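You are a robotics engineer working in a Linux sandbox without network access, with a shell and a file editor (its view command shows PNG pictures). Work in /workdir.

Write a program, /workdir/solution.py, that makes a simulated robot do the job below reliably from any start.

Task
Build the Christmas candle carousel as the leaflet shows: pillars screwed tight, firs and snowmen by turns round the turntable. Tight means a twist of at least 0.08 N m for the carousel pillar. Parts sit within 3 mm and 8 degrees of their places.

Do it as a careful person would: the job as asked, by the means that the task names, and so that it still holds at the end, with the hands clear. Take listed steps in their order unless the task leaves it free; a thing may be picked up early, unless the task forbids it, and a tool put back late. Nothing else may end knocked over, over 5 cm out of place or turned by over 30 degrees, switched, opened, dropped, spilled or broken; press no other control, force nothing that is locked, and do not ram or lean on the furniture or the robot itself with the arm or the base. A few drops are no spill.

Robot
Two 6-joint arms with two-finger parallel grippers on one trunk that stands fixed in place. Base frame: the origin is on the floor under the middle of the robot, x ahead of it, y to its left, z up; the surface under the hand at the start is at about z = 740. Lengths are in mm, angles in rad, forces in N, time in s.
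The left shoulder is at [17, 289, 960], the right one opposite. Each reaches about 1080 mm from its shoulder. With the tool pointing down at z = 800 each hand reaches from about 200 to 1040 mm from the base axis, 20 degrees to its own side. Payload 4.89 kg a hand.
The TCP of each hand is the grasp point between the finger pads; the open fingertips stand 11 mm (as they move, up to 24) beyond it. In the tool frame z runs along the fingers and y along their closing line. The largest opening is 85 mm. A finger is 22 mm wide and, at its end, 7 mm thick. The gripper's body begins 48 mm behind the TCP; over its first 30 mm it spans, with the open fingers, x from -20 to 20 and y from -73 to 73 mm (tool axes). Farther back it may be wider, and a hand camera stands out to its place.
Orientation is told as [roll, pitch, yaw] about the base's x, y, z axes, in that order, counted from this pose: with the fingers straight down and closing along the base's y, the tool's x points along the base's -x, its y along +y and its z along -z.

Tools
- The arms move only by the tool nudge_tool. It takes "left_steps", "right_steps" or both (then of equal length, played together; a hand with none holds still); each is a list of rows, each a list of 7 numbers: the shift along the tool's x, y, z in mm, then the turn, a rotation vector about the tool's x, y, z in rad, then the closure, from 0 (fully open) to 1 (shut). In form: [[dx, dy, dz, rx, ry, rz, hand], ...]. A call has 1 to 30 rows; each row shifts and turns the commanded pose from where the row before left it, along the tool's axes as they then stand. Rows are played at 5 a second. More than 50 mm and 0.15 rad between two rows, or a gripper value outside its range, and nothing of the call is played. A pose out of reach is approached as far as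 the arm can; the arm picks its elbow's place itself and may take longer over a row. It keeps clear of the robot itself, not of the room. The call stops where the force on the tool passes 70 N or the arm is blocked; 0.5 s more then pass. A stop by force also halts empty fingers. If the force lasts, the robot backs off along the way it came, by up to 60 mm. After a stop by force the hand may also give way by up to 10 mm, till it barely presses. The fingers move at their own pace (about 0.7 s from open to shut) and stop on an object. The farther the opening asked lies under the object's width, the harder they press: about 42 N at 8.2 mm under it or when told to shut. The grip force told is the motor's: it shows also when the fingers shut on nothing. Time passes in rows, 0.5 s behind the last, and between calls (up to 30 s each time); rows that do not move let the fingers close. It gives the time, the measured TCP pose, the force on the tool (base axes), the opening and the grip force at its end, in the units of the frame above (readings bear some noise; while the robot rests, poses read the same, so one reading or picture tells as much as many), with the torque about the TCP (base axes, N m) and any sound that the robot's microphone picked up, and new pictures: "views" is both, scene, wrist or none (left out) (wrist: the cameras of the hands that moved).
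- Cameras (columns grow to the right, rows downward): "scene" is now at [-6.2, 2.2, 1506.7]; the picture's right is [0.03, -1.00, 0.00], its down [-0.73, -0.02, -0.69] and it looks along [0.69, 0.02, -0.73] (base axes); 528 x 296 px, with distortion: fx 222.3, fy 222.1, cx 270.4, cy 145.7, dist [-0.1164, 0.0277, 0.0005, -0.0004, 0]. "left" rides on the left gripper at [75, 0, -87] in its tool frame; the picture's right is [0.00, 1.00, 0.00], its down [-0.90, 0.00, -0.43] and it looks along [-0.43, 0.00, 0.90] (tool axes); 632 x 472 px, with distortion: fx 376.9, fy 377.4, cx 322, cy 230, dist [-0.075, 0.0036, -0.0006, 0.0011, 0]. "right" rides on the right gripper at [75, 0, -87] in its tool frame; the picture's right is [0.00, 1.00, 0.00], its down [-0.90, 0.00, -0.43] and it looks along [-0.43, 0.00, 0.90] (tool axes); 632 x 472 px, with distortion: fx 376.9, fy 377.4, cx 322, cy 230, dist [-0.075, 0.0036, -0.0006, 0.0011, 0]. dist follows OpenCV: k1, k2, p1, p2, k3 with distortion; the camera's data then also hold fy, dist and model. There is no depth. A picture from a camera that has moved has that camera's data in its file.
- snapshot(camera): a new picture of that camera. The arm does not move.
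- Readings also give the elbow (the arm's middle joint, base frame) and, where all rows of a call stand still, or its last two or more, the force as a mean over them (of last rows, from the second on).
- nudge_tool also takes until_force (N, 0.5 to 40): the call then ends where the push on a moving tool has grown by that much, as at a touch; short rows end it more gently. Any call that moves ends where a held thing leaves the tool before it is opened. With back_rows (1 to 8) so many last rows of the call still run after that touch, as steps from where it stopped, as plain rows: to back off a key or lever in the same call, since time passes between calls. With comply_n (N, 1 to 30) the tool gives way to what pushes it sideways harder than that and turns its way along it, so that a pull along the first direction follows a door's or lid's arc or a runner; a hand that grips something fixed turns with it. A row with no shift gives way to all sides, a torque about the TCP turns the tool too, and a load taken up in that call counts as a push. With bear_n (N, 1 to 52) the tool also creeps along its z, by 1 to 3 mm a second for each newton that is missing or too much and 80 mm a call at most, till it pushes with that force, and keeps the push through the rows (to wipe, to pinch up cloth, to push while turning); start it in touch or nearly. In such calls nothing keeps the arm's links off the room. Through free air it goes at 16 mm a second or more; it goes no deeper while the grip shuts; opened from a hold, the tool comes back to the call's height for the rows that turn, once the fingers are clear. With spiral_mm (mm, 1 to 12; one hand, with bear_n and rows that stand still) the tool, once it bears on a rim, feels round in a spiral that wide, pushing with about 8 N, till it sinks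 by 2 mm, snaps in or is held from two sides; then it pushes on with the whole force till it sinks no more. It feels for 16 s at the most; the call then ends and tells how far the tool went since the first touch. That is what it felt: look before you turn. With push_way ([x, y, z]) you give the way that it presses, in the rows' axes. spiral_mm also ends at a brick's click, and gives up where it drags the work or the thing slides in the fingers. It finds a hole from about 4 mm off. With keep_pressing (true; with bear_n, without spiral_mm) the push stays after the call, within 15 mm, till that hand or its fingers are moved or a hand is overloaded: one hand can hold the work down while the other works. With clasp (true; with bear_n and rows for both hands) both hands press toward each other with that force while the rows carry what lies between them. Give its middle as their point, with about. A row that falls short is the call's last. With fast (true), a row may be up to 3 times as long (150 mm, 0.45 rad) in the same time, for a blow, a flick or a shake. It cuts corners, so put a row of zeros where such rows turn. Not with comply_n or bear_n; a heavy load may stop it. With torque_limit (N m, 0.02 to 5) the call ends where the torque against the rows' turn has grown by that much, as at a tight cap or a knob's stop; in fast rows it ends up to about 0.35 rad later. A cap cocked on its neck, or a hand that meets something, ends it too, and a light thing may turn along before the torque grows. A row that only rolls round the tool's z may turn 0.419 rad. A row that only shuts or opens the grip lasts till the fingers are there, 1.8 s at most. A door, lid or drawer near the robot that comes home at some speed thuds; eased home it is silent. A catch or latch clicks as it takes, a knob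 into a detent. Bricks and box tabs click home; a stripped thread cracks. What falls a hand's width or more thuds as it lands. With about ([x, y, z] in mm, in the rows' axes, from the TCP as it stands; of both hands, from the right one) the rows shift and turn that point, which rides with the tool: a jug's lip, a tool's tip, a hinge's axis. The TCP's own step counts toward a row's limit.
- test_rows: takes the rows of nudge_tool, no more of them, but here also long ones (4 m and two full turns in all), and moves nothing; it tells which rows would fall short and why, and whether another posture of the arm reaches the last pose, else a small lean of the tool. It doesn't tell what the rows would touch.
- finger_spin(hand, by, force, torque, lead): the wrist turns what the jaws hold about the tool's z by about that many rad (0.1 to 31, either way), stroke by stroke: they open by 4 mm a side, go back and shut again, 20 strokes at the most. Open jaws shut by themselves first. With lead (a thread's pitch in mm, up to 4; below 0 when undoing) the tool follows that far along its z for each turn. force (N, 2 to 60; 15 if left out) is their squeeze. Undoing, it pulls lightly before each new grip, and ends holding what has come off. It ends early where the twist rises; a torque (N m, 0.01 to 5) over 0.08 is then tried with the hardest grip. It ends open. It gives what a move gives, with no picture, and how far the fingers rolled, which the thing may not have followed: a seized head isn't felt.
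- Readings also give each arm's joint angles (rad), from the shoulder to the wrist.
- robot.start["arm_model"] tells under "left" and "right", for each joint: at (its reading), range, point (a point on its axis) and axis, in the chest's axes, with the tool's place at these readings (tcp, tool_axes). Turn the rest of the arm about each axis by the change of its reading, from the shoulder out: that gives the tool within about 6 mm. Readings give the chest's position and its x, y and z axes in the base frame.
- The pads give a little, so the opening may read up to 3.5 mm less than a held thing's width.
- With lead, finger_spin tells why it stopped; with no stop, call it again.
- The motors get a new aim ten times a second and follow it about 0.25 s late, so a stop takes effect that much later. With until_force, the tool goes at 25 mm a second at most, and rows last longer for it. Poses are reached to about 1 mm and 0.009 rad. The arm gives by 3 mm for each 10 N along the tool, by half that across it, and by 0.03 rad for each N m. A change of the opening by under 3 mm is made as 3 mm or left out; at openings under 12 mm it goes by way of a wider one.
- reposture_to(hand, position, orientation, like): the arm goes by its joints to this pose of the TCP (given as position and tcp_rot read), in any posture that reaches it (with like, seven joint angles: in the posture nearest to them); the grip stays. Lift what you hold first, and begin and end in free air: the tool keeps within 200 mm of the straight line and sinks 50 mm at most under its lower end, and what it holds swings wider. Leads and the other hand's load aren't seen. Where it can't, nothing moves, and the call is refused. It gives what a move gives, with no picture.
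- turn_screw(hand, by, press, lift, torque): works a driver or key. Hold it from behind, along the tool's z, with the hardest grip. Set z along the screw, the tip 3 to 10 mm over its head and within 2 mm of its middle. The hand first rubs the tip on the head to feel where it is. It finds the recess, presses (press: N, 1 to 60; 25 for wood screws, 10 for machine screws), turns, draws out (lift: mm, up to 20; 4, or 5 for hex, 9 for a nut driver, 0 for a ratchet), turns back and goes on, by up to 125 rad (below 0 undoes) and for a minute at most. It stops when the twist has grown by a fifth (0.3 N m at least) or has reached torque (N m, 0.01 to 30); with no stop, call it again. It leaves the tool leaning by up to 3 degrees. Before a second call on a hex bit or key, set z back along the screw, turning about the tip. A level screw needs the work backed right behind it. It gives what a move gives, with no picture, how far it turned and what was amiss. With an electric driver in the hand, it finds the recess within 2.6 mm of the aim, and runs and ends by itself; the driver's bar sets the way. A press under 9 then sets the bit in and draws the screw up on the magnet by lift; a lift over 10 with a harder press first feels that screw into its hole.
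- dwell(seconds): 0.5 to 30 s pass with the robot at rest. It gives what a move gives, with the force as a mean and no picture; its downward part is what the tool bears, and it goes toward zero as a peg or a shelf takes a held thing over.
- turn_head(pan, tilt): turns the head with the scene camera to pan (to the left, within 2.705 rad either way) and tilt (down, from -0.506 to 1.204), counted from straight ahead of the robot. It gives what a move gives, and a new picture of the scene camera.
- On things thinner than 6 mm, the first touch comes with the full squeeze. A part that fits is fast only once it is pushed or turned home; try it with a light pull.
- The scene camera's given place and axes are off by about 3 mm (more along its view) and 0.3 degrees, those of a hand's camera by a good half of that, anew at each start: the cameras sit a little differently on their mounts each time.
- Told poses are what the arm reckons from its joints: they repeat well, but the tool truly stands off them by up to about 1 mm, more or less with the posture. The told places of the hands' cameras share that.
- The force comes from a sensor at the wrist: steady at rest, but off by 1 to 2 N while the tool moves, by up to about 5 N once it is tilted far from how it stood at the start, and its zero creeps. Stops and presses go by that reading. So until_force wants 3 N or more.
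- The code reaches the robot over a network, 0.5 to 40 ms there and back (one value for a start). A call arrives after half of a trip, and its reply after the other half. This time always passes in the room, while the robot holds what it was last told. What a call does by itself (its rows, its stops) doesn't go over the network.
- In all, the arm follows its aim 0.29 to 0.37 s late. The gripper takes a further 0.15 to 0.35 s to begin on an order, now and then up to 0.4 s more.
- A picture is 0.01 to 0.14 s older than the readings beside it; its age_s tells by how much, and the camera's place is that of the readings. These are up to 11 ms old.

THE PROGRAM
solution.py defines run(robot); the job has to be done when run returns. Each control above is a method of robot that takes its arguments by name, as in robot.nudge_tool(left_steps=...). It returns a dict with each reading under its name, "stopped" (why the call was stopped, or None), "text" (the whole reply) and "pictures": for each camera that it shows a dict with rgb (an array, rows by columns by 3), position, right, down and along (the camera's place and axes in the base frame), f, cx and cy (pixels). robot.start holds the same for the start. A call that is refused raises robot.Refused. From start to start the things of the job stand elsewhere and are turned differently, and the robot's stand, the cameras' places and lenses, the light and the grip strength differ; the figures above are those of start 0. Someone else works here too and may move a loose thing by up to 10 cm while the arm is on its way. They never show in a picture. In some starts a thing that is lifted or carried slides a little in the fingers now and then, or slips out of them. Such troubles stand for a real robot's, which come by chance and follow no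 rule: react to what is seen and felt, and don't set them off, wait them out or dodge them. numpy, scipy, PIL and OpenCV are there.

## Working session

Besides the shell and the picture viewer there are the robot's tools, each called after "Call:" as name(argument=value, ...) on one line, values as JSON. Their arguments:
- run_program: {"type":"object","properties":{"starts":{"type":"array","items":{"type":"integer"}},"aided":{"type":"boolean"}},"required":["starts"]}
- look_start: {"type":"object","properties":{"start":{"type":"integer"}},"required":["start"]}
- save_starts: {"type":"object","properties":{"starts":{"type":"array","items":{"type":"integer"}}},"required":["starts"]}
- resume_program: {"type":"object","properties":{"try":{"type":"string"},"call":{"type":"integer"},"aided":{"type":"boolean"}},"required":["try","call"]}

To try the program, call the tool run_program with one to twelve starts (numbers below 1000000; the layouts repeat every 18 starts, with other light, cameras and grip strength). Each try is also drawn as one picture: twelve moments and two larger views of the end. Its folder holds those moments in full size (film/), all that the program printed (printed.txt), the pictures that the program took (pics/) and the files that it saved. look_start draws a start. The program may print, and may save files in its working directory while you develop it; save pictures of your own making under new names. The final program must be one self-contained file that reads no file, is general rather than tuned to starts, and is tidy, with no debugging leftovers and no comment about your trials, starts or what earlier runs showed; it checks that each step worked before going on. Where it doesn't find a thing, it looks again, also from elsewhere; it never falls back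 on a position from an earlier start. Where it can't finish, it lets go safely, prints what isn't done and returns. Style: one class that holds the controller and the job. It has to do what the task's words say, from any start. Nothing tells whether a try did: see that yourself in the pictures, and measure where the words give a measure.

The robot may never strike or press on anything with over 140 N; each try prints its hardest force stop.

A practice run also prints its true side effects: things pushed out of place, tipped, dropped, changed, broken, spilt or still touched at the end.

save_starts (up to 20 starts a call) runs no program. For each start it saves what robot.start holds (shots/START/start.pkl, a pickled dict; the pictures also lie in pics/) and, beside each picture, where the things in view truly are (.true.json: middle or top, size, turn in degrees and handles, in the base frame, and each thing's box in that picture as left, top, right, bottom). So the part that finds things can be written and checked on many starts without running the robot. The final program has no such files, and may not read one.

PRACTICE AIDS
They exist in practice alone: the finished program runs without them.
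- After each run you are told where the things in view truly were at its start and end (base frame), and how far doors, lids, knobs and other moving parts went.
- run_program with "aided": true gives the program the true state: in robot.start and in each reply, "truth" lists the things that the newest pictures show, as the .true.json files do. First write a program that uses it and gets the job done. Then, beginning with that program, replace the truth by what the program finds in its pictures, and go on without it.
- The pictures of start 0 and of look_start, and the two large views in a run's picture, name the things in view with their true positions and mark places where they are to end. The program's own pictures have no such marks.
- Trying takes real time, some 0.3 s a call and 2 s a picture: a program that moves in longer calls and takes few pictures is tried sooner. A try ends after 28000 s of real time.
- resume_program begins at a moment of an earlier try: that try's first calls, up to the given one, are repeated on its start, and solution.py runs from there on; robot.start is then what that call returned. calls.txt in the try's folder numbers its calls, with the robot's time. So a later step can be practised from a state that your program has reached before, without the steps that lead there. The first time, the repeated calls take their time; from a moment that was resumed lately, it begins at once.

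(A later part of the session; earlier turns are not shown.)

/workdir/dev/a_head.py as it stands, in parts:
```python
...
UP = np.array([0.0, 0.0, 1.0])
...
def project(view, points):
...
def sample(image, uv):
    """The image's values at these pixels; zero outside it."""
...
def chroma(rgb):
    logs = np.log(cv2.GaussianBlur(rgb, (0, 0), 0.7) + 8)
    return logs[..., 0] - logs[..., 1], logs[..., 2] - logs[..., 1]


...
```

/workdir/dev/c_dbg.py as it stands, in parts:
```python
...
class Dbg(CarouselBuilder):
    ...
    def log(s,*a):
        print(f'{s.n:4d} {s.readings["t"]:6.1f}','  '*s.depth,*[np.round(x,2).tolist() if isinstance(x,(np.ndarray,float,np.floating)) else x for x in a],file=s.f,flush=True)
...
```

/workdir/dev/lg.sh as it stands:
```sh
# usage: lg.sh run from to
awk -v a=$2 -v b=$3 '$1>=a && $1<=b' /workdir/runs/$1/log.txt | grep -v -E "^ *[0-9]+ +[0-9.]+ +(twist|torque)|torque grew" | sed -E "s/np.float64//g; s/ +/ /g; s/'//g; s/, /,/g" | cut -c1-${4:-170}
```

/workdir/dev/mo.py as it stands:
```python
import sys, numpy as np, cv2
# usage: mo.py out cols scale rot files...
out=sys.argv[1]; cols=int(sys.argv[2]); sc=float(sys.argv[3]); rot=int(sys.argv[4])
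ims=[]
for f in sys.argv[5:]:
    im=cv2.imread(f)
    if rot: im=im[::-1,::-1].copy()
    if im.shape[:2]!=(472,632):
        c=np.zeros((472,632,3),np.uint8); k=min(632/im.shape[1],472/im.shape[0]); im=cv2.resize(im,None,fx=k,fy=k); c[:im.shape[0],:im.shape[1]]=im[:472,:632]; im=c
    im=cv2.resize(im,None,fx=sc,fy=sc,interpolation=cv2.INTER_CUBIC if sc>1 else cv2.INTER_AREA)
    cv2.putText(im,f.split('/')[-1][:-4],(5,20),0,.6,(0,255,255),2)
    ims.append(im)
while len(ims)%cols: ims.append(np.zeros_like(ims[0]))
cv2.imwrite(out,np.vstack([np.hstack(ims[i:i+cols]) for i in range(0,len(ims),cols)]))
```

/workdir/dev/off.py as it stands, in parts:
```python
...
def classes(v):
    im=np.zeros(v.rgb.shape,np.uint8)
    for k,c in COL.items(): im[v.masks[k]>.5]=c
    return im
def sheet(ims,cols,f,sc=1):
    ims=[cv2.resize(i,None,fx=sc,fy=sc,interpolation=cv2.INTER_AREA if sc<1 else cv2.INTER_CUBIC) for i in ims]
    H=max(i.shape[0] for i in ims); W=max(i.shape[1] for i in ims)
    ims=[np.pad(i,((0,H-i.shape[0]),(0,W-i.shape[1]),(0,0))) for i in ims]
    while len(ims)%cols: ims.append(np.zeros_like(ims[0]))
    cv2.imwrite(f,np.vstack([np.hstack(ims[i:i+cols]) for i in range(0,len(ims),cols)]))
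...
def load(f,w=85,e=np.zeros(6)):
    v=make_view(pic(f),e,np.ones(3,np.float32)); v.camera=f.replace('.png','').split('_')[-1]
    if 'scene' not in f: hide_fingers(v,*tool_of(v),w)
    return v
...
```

```bash
cd /workdir; sh dev/lg.sh 013_start23 535 584 | cut -c1-160; sh dev/lg.sh 013_start23 175 235 | cut -c1-160 | tail -14; python3 dev/mo.py /tmp/a.png 3 0.9 1 $(ls runs/013_start23/pics/5[45][0-9]_*.png | sort | tail -5) runs/013_start24/pics/160_left.png
```

```text
 535 888.6 settle 4 [-0.52,0.27,-0.12]
 536 893.2 sink candle 17.92 seat 18 entry 31 [-0.5,-1.0,2.1]
 539 896.1 STEP mount_part bridge
 539 896.1 plan bridge [645.0,-17.5,740.0] (right,0,30,(20.2),[-1.37,1.45]) 0.29
 542 903.0 sight bridge True [645.34,-18.25,740.0] moved [0.34,-0.75,0.0] {out: 0.89} true d[-1.3,1.3,0.0] z740.0 tilt0 yaw-78.0
 548 912.5 settle 4 [0.64,-0.52,-1.0]
 551 915.6 held bridge d [1.09,1.42,0.1] up [0.004,-0.005,-1.0] w 24.0 {out: 0.51} true d[-22.0,98.0,0.8] z774.0 tilt1 yaw-78.0
 554 923.7 base True [792.28,-5.89,740.01] 82.93 moved [-0.17,0.16,-0.07] -0.03 {cup: 0.37}
 554 923.7 held bridge d [0.0,0.0,0.0] up [0.004,-0.005,-1.0] w 24.0 {out: 0.05} true d[-11.2,-100.5,1.4] z971.0 tilt1 yaw83.0
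 559 929.4 settle 4 [0.28,-0.21,0.47]
 562 937.2 sink bridge 166.47 seat 143.5 entry 211 [0.5,-0.2,2.1]
 565 941.2 base True [792.38,-6.0,740.05] 82.97 moved [0.1,-0.11,0.05] 0.03 {cup: 0.41}
 565 941.2 held bridge d [0.0,0.0,0.0] up [0.004,-0.005,-1.0] w 24.0 {out: 0.05} true d[-10.6,-100.6,2.0] z955.0 tilt1 yaw83.0
 570 946.7 settle 4 [-0.39,0.26,0.09]
 573 954.5 sink bridge 166.06 seat 143.5 entry 211 [0.5,-0.4,1.2]
 580 963.7 settle 4 [0.72,-0.29,0.65]
 583 971.7 sink bridge 166.42 seat 143.5 entry 211 [0.7,-0.4,1.1]
 191 303.9 SETBACK the pillar does not go into its place
 193 306.2 held pillar d [0.16,0.01,-0.01] up [-0.011,-0.004,-1.0] w 23.2 {out: 0.68} true d[0.8,-0.5,-4.2] z760.0 tilt0 yaw-71.0
 215 339.3 stock 8 [] 1654
 215 339.3 STEP mount_part pillar
 215 339.3 plan pillar [735.0,122.5,740.0] (left,0,0,(23.5),[-0.26,-0.26]) 0.11
 219 353.5 sight pillar True [739.35,122.4,740.0] moved [4.35,-0.1,0.0] {out: 0.89} true d[-1.4,-0.4,-0.5] z740.0 tilt0 yaw-71.0
 225 362.5 settle 4 [-0.45,-0.2,0.1]
 228 365.6 held pillar d [0.22,-0.43,-0.0] up [-0.003,0.006,-1.0] w 23.2 {out: 0.85} true d[-1.1,0.4,0.3] z775.0 tilt0 yaw-71.0
 230 367.6 base True [796.52,-8.6,739.96] 88.08 moved [1.52,-1.1,-0.04] 0.42 {cup: 0.74}
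 230 367.6 held pillar d [-0.04,-0.13,0.0] up [-0.0,0.006,-1.0] w 23.2 {out: 0.92} true d[-1.3,0.4,-0.6] z790.0 tilt0 yaw-71.0
 231 369.2 settle 0 [-0.05,-0.04,0.06]
 232 372.4 sink pillar 22.34 seat 22 entry 30 [0.3,1.1,-0.2]
 235 375.6 STEP screw_tight 
 235 375.6 sweep left 0 -2.99 2.41[ WARN:0@0.263] global loadsave.cpp:275 findDecoder imread_('runs/013_start24/pics/160_left.png'): can't open/read file: check file path/integrity
Traceback (most recent call last):
  File "/workdir/dev/mo.py", line 7, in <module>
    if rot: im=im[::-1,::-1].copy()
               ~~^^^^^^^^^^^
TypeError: 'NoneType' object is not subscriptable
```

View /tmp/a.png

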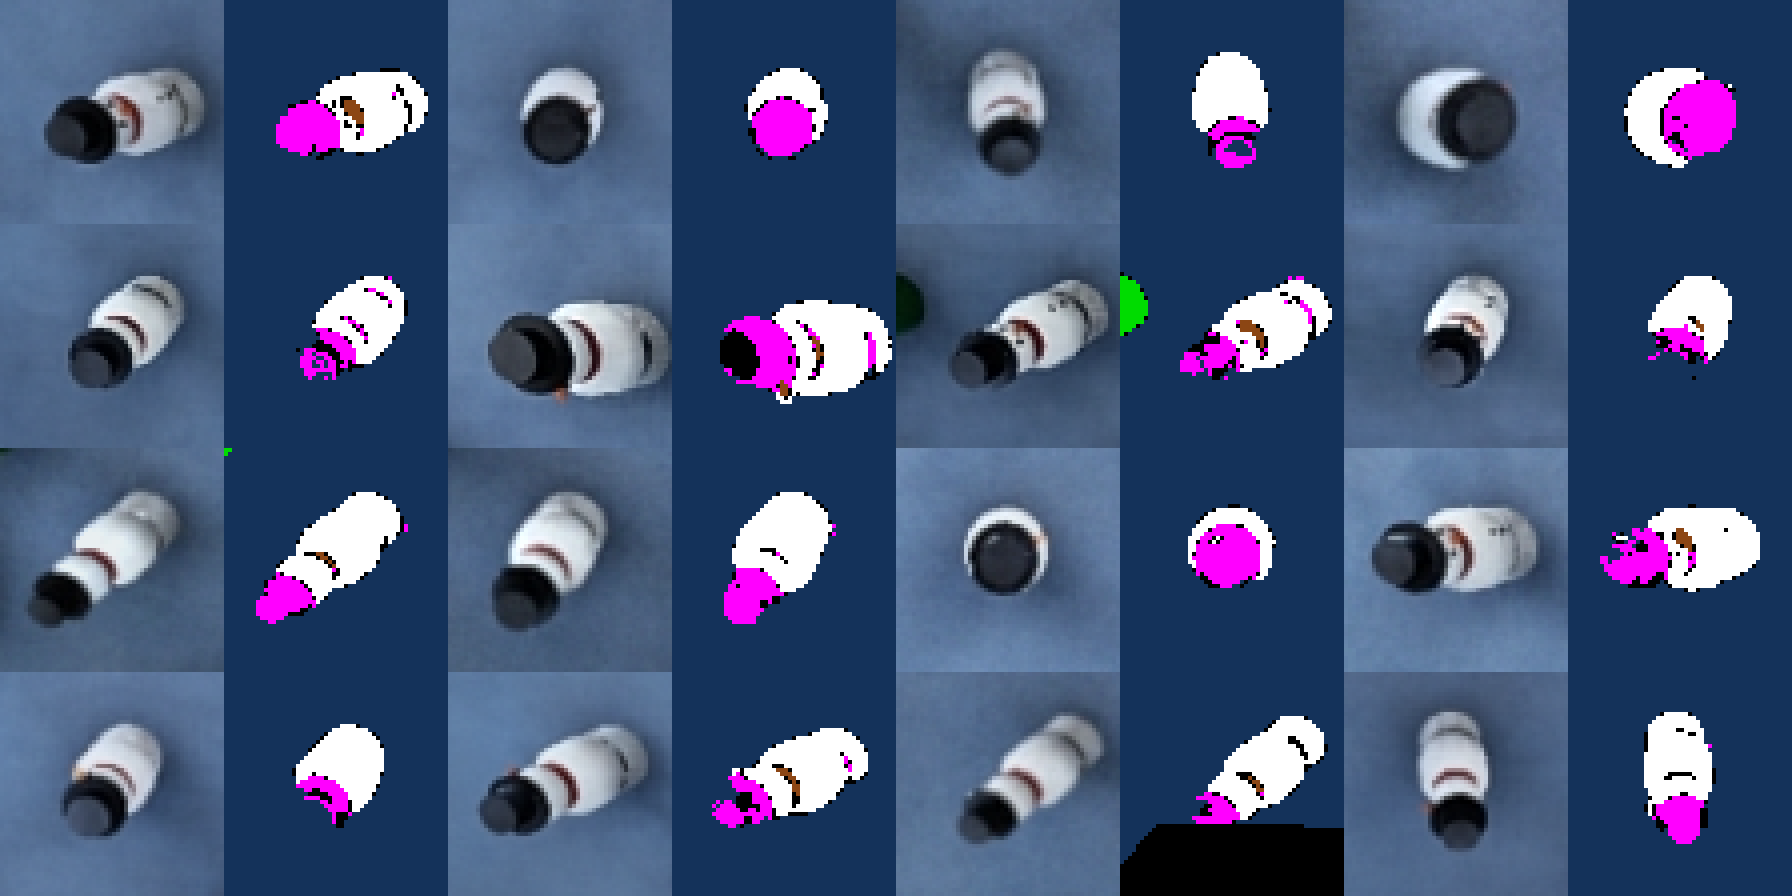

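```bash
cd /workdir && ls runs/013_start23/pics | grep png | tail -8 | tr '\n' ' '; ls runs/013_start24/pics | grep png | sed -n '24,34p' | tr '\n' ' '; python3 -c "
import json
for r in ('23','24'):
  print([ (p['n'],p['cam'][0]) for p in map(json.loads,open('runs/013_start%s/pics.jsonl'%r))][20:32])"; ls runs/013_start23/pics | wc -l; wc -l runs/013_start23/pics.jsonl
```

```text
571_right.png 581_right.png 583_right.png 592_right.png 595_right.png 604_right.png 608_right.png 619_right.png 124_left.png 127_left.png 137_left.png 140_left.png 146_left.png 150_left.png 191_left.png 195_right.png 205_right.png 207_right.png 210_right.png [(96, 'l'), (99, 'l'), (108, 'l'), (110, 'l'), (119, 'l'), (193, 'l'), (200, 'l'), (202, 'l'), (204, 'l'), (206, 'l'), (209, 'r'), (211, 'r')]
[(101, 'l'), (104, 'l'), (113, 'l'), (115, 'l'), (121, 'l'), (124, 'l'), (160, 'l'), (164, 'r'), (173, 'r'), (175, 'r'), (177, 'r'), (184, 'l')]
186
90 runs/013_start23/pics.jsonl
```

```bash
cd /workdir && cat >> dev/off.py <<'E'
def shots(run):
    d='/workdir/runs/'+run+'/'; fs=sorted((f for f in glob.glob(d+'pics/*.png') if '/000_' not in f),key=lambda f:int(f.split('/')[-1].split('_')[0]))
    P=[json.loads(l) for l in open(d+'pics.jsonl')]; assert len(P)==len(fs),(len(P),len(fs))
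    for p,f in zip(P,fs): p['file']=f
    return {p['n']:p for p in P}
E
cat > dev/pf.py <<'E'
exec(open('/workdir/dev/off.py').read())
# usage: pf.py run:n run:n ...  -> file names
for a in sys.argv[1:]:
    r,n=a.split(':'); S=shots(r)
    for k in n.split(','): print(S[int(k)]['file'])
E
python3 dev/mo.py /tmp/a.png 3 0.9 1 $(python3 dev/pf.py 013_start23:542,551,554 013_start24:160 013_start25:166,541); python3 dev/pf.py 013_start23:542 013_start24:160
```

```text
/workdir/runs/013_start23/pics/595_right.png
/workdir/runs/013_start24/pics/191_left.png
```

View /tmp/a.png

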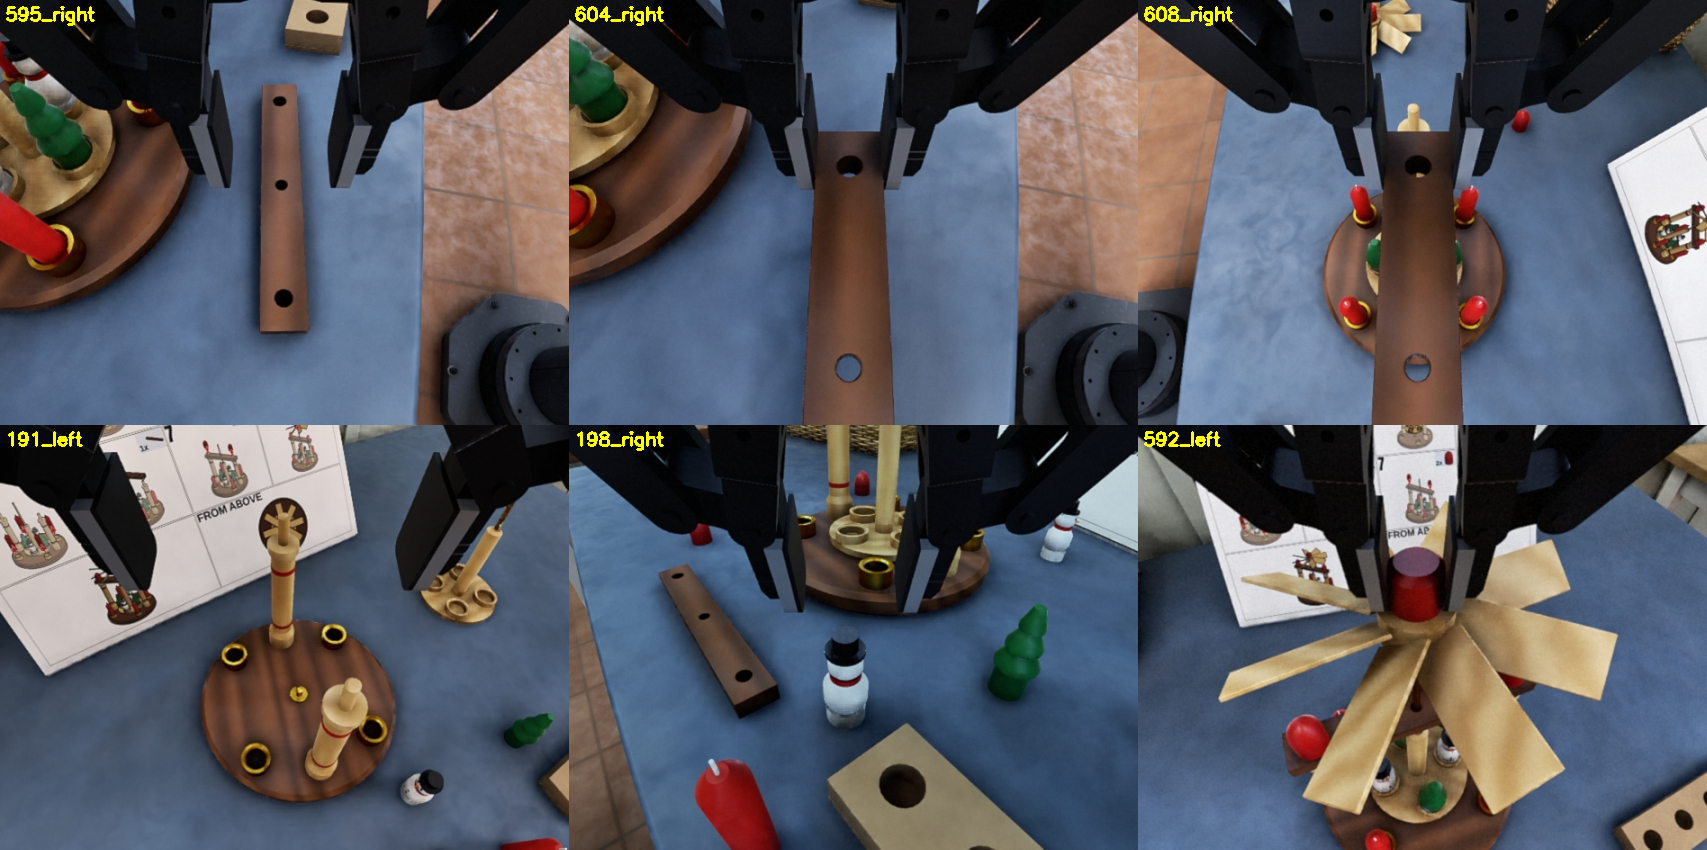

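```bash
cd /workdir && cat > /tmp/t3.py <<'E'
exec(open('/workdir/dev/off.py').read())
import re
ims=[]
for d in sorted(glob.glob('/workdir/runs/013*')):
    S=shots(d.split('/')[-1]); k=0
    for l in open(d+'/log.txt'):
        m=re.search(r'^ *(\d+).*sight snowman (\w+) \[(.*?)\].*out\': ([\d.]+)',l)
        if m and (k==0 or m[2]=='False') :
            k+=1; p=S[int(m[1])]; v=load(p['file'],p['w']); foot=np.array(eval(m[3])); x,y=project(v,foot+25*UP).astype(int)
            sl=np.s_[max(y-60,0):y+60,x-40:x+40]; u,w=chroma(v.rgb); sat=np.clip((w-u)*400,0,255).astype(np.uint8)
            cl=classes(v); ims+=[np.clip(v.rgb[sl][::-1,::-1,::-1],0,255).astype(np.uint8),cl[sl][::-1,::-1],cv2.applyColorMap(sat[sl][::-1,::-1].copy(),cv2.COLORMAP_JET)]
            print(d[-2:],m[4],sample(v.rgb,project(v,foot+np.array([[0,0,5],[0,0,20]]))).round().tolist())
sheet(ims,9,'/tmp/a.png',2.4)
E
python3 /tmp/t3.py
```

```text
t0 0.54 [[110.0, 114.0, 120.0], [213.0, 217.0, 223.0]]
20 0.59 [[140.0, 146.0, 151.0], [224.0, 224.0, 230.0]]
23 0.55 [[221.0, 230.0, 240.0], [139.0, 15.0, 14.0]]
25 0.23 [[199.0, 210.0, 223.0], [125.0, 25.0, 31.0]]
27 0.51 [[220.0, 229.0, 236.0], [131.0, 15.0, 14.0]]
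```

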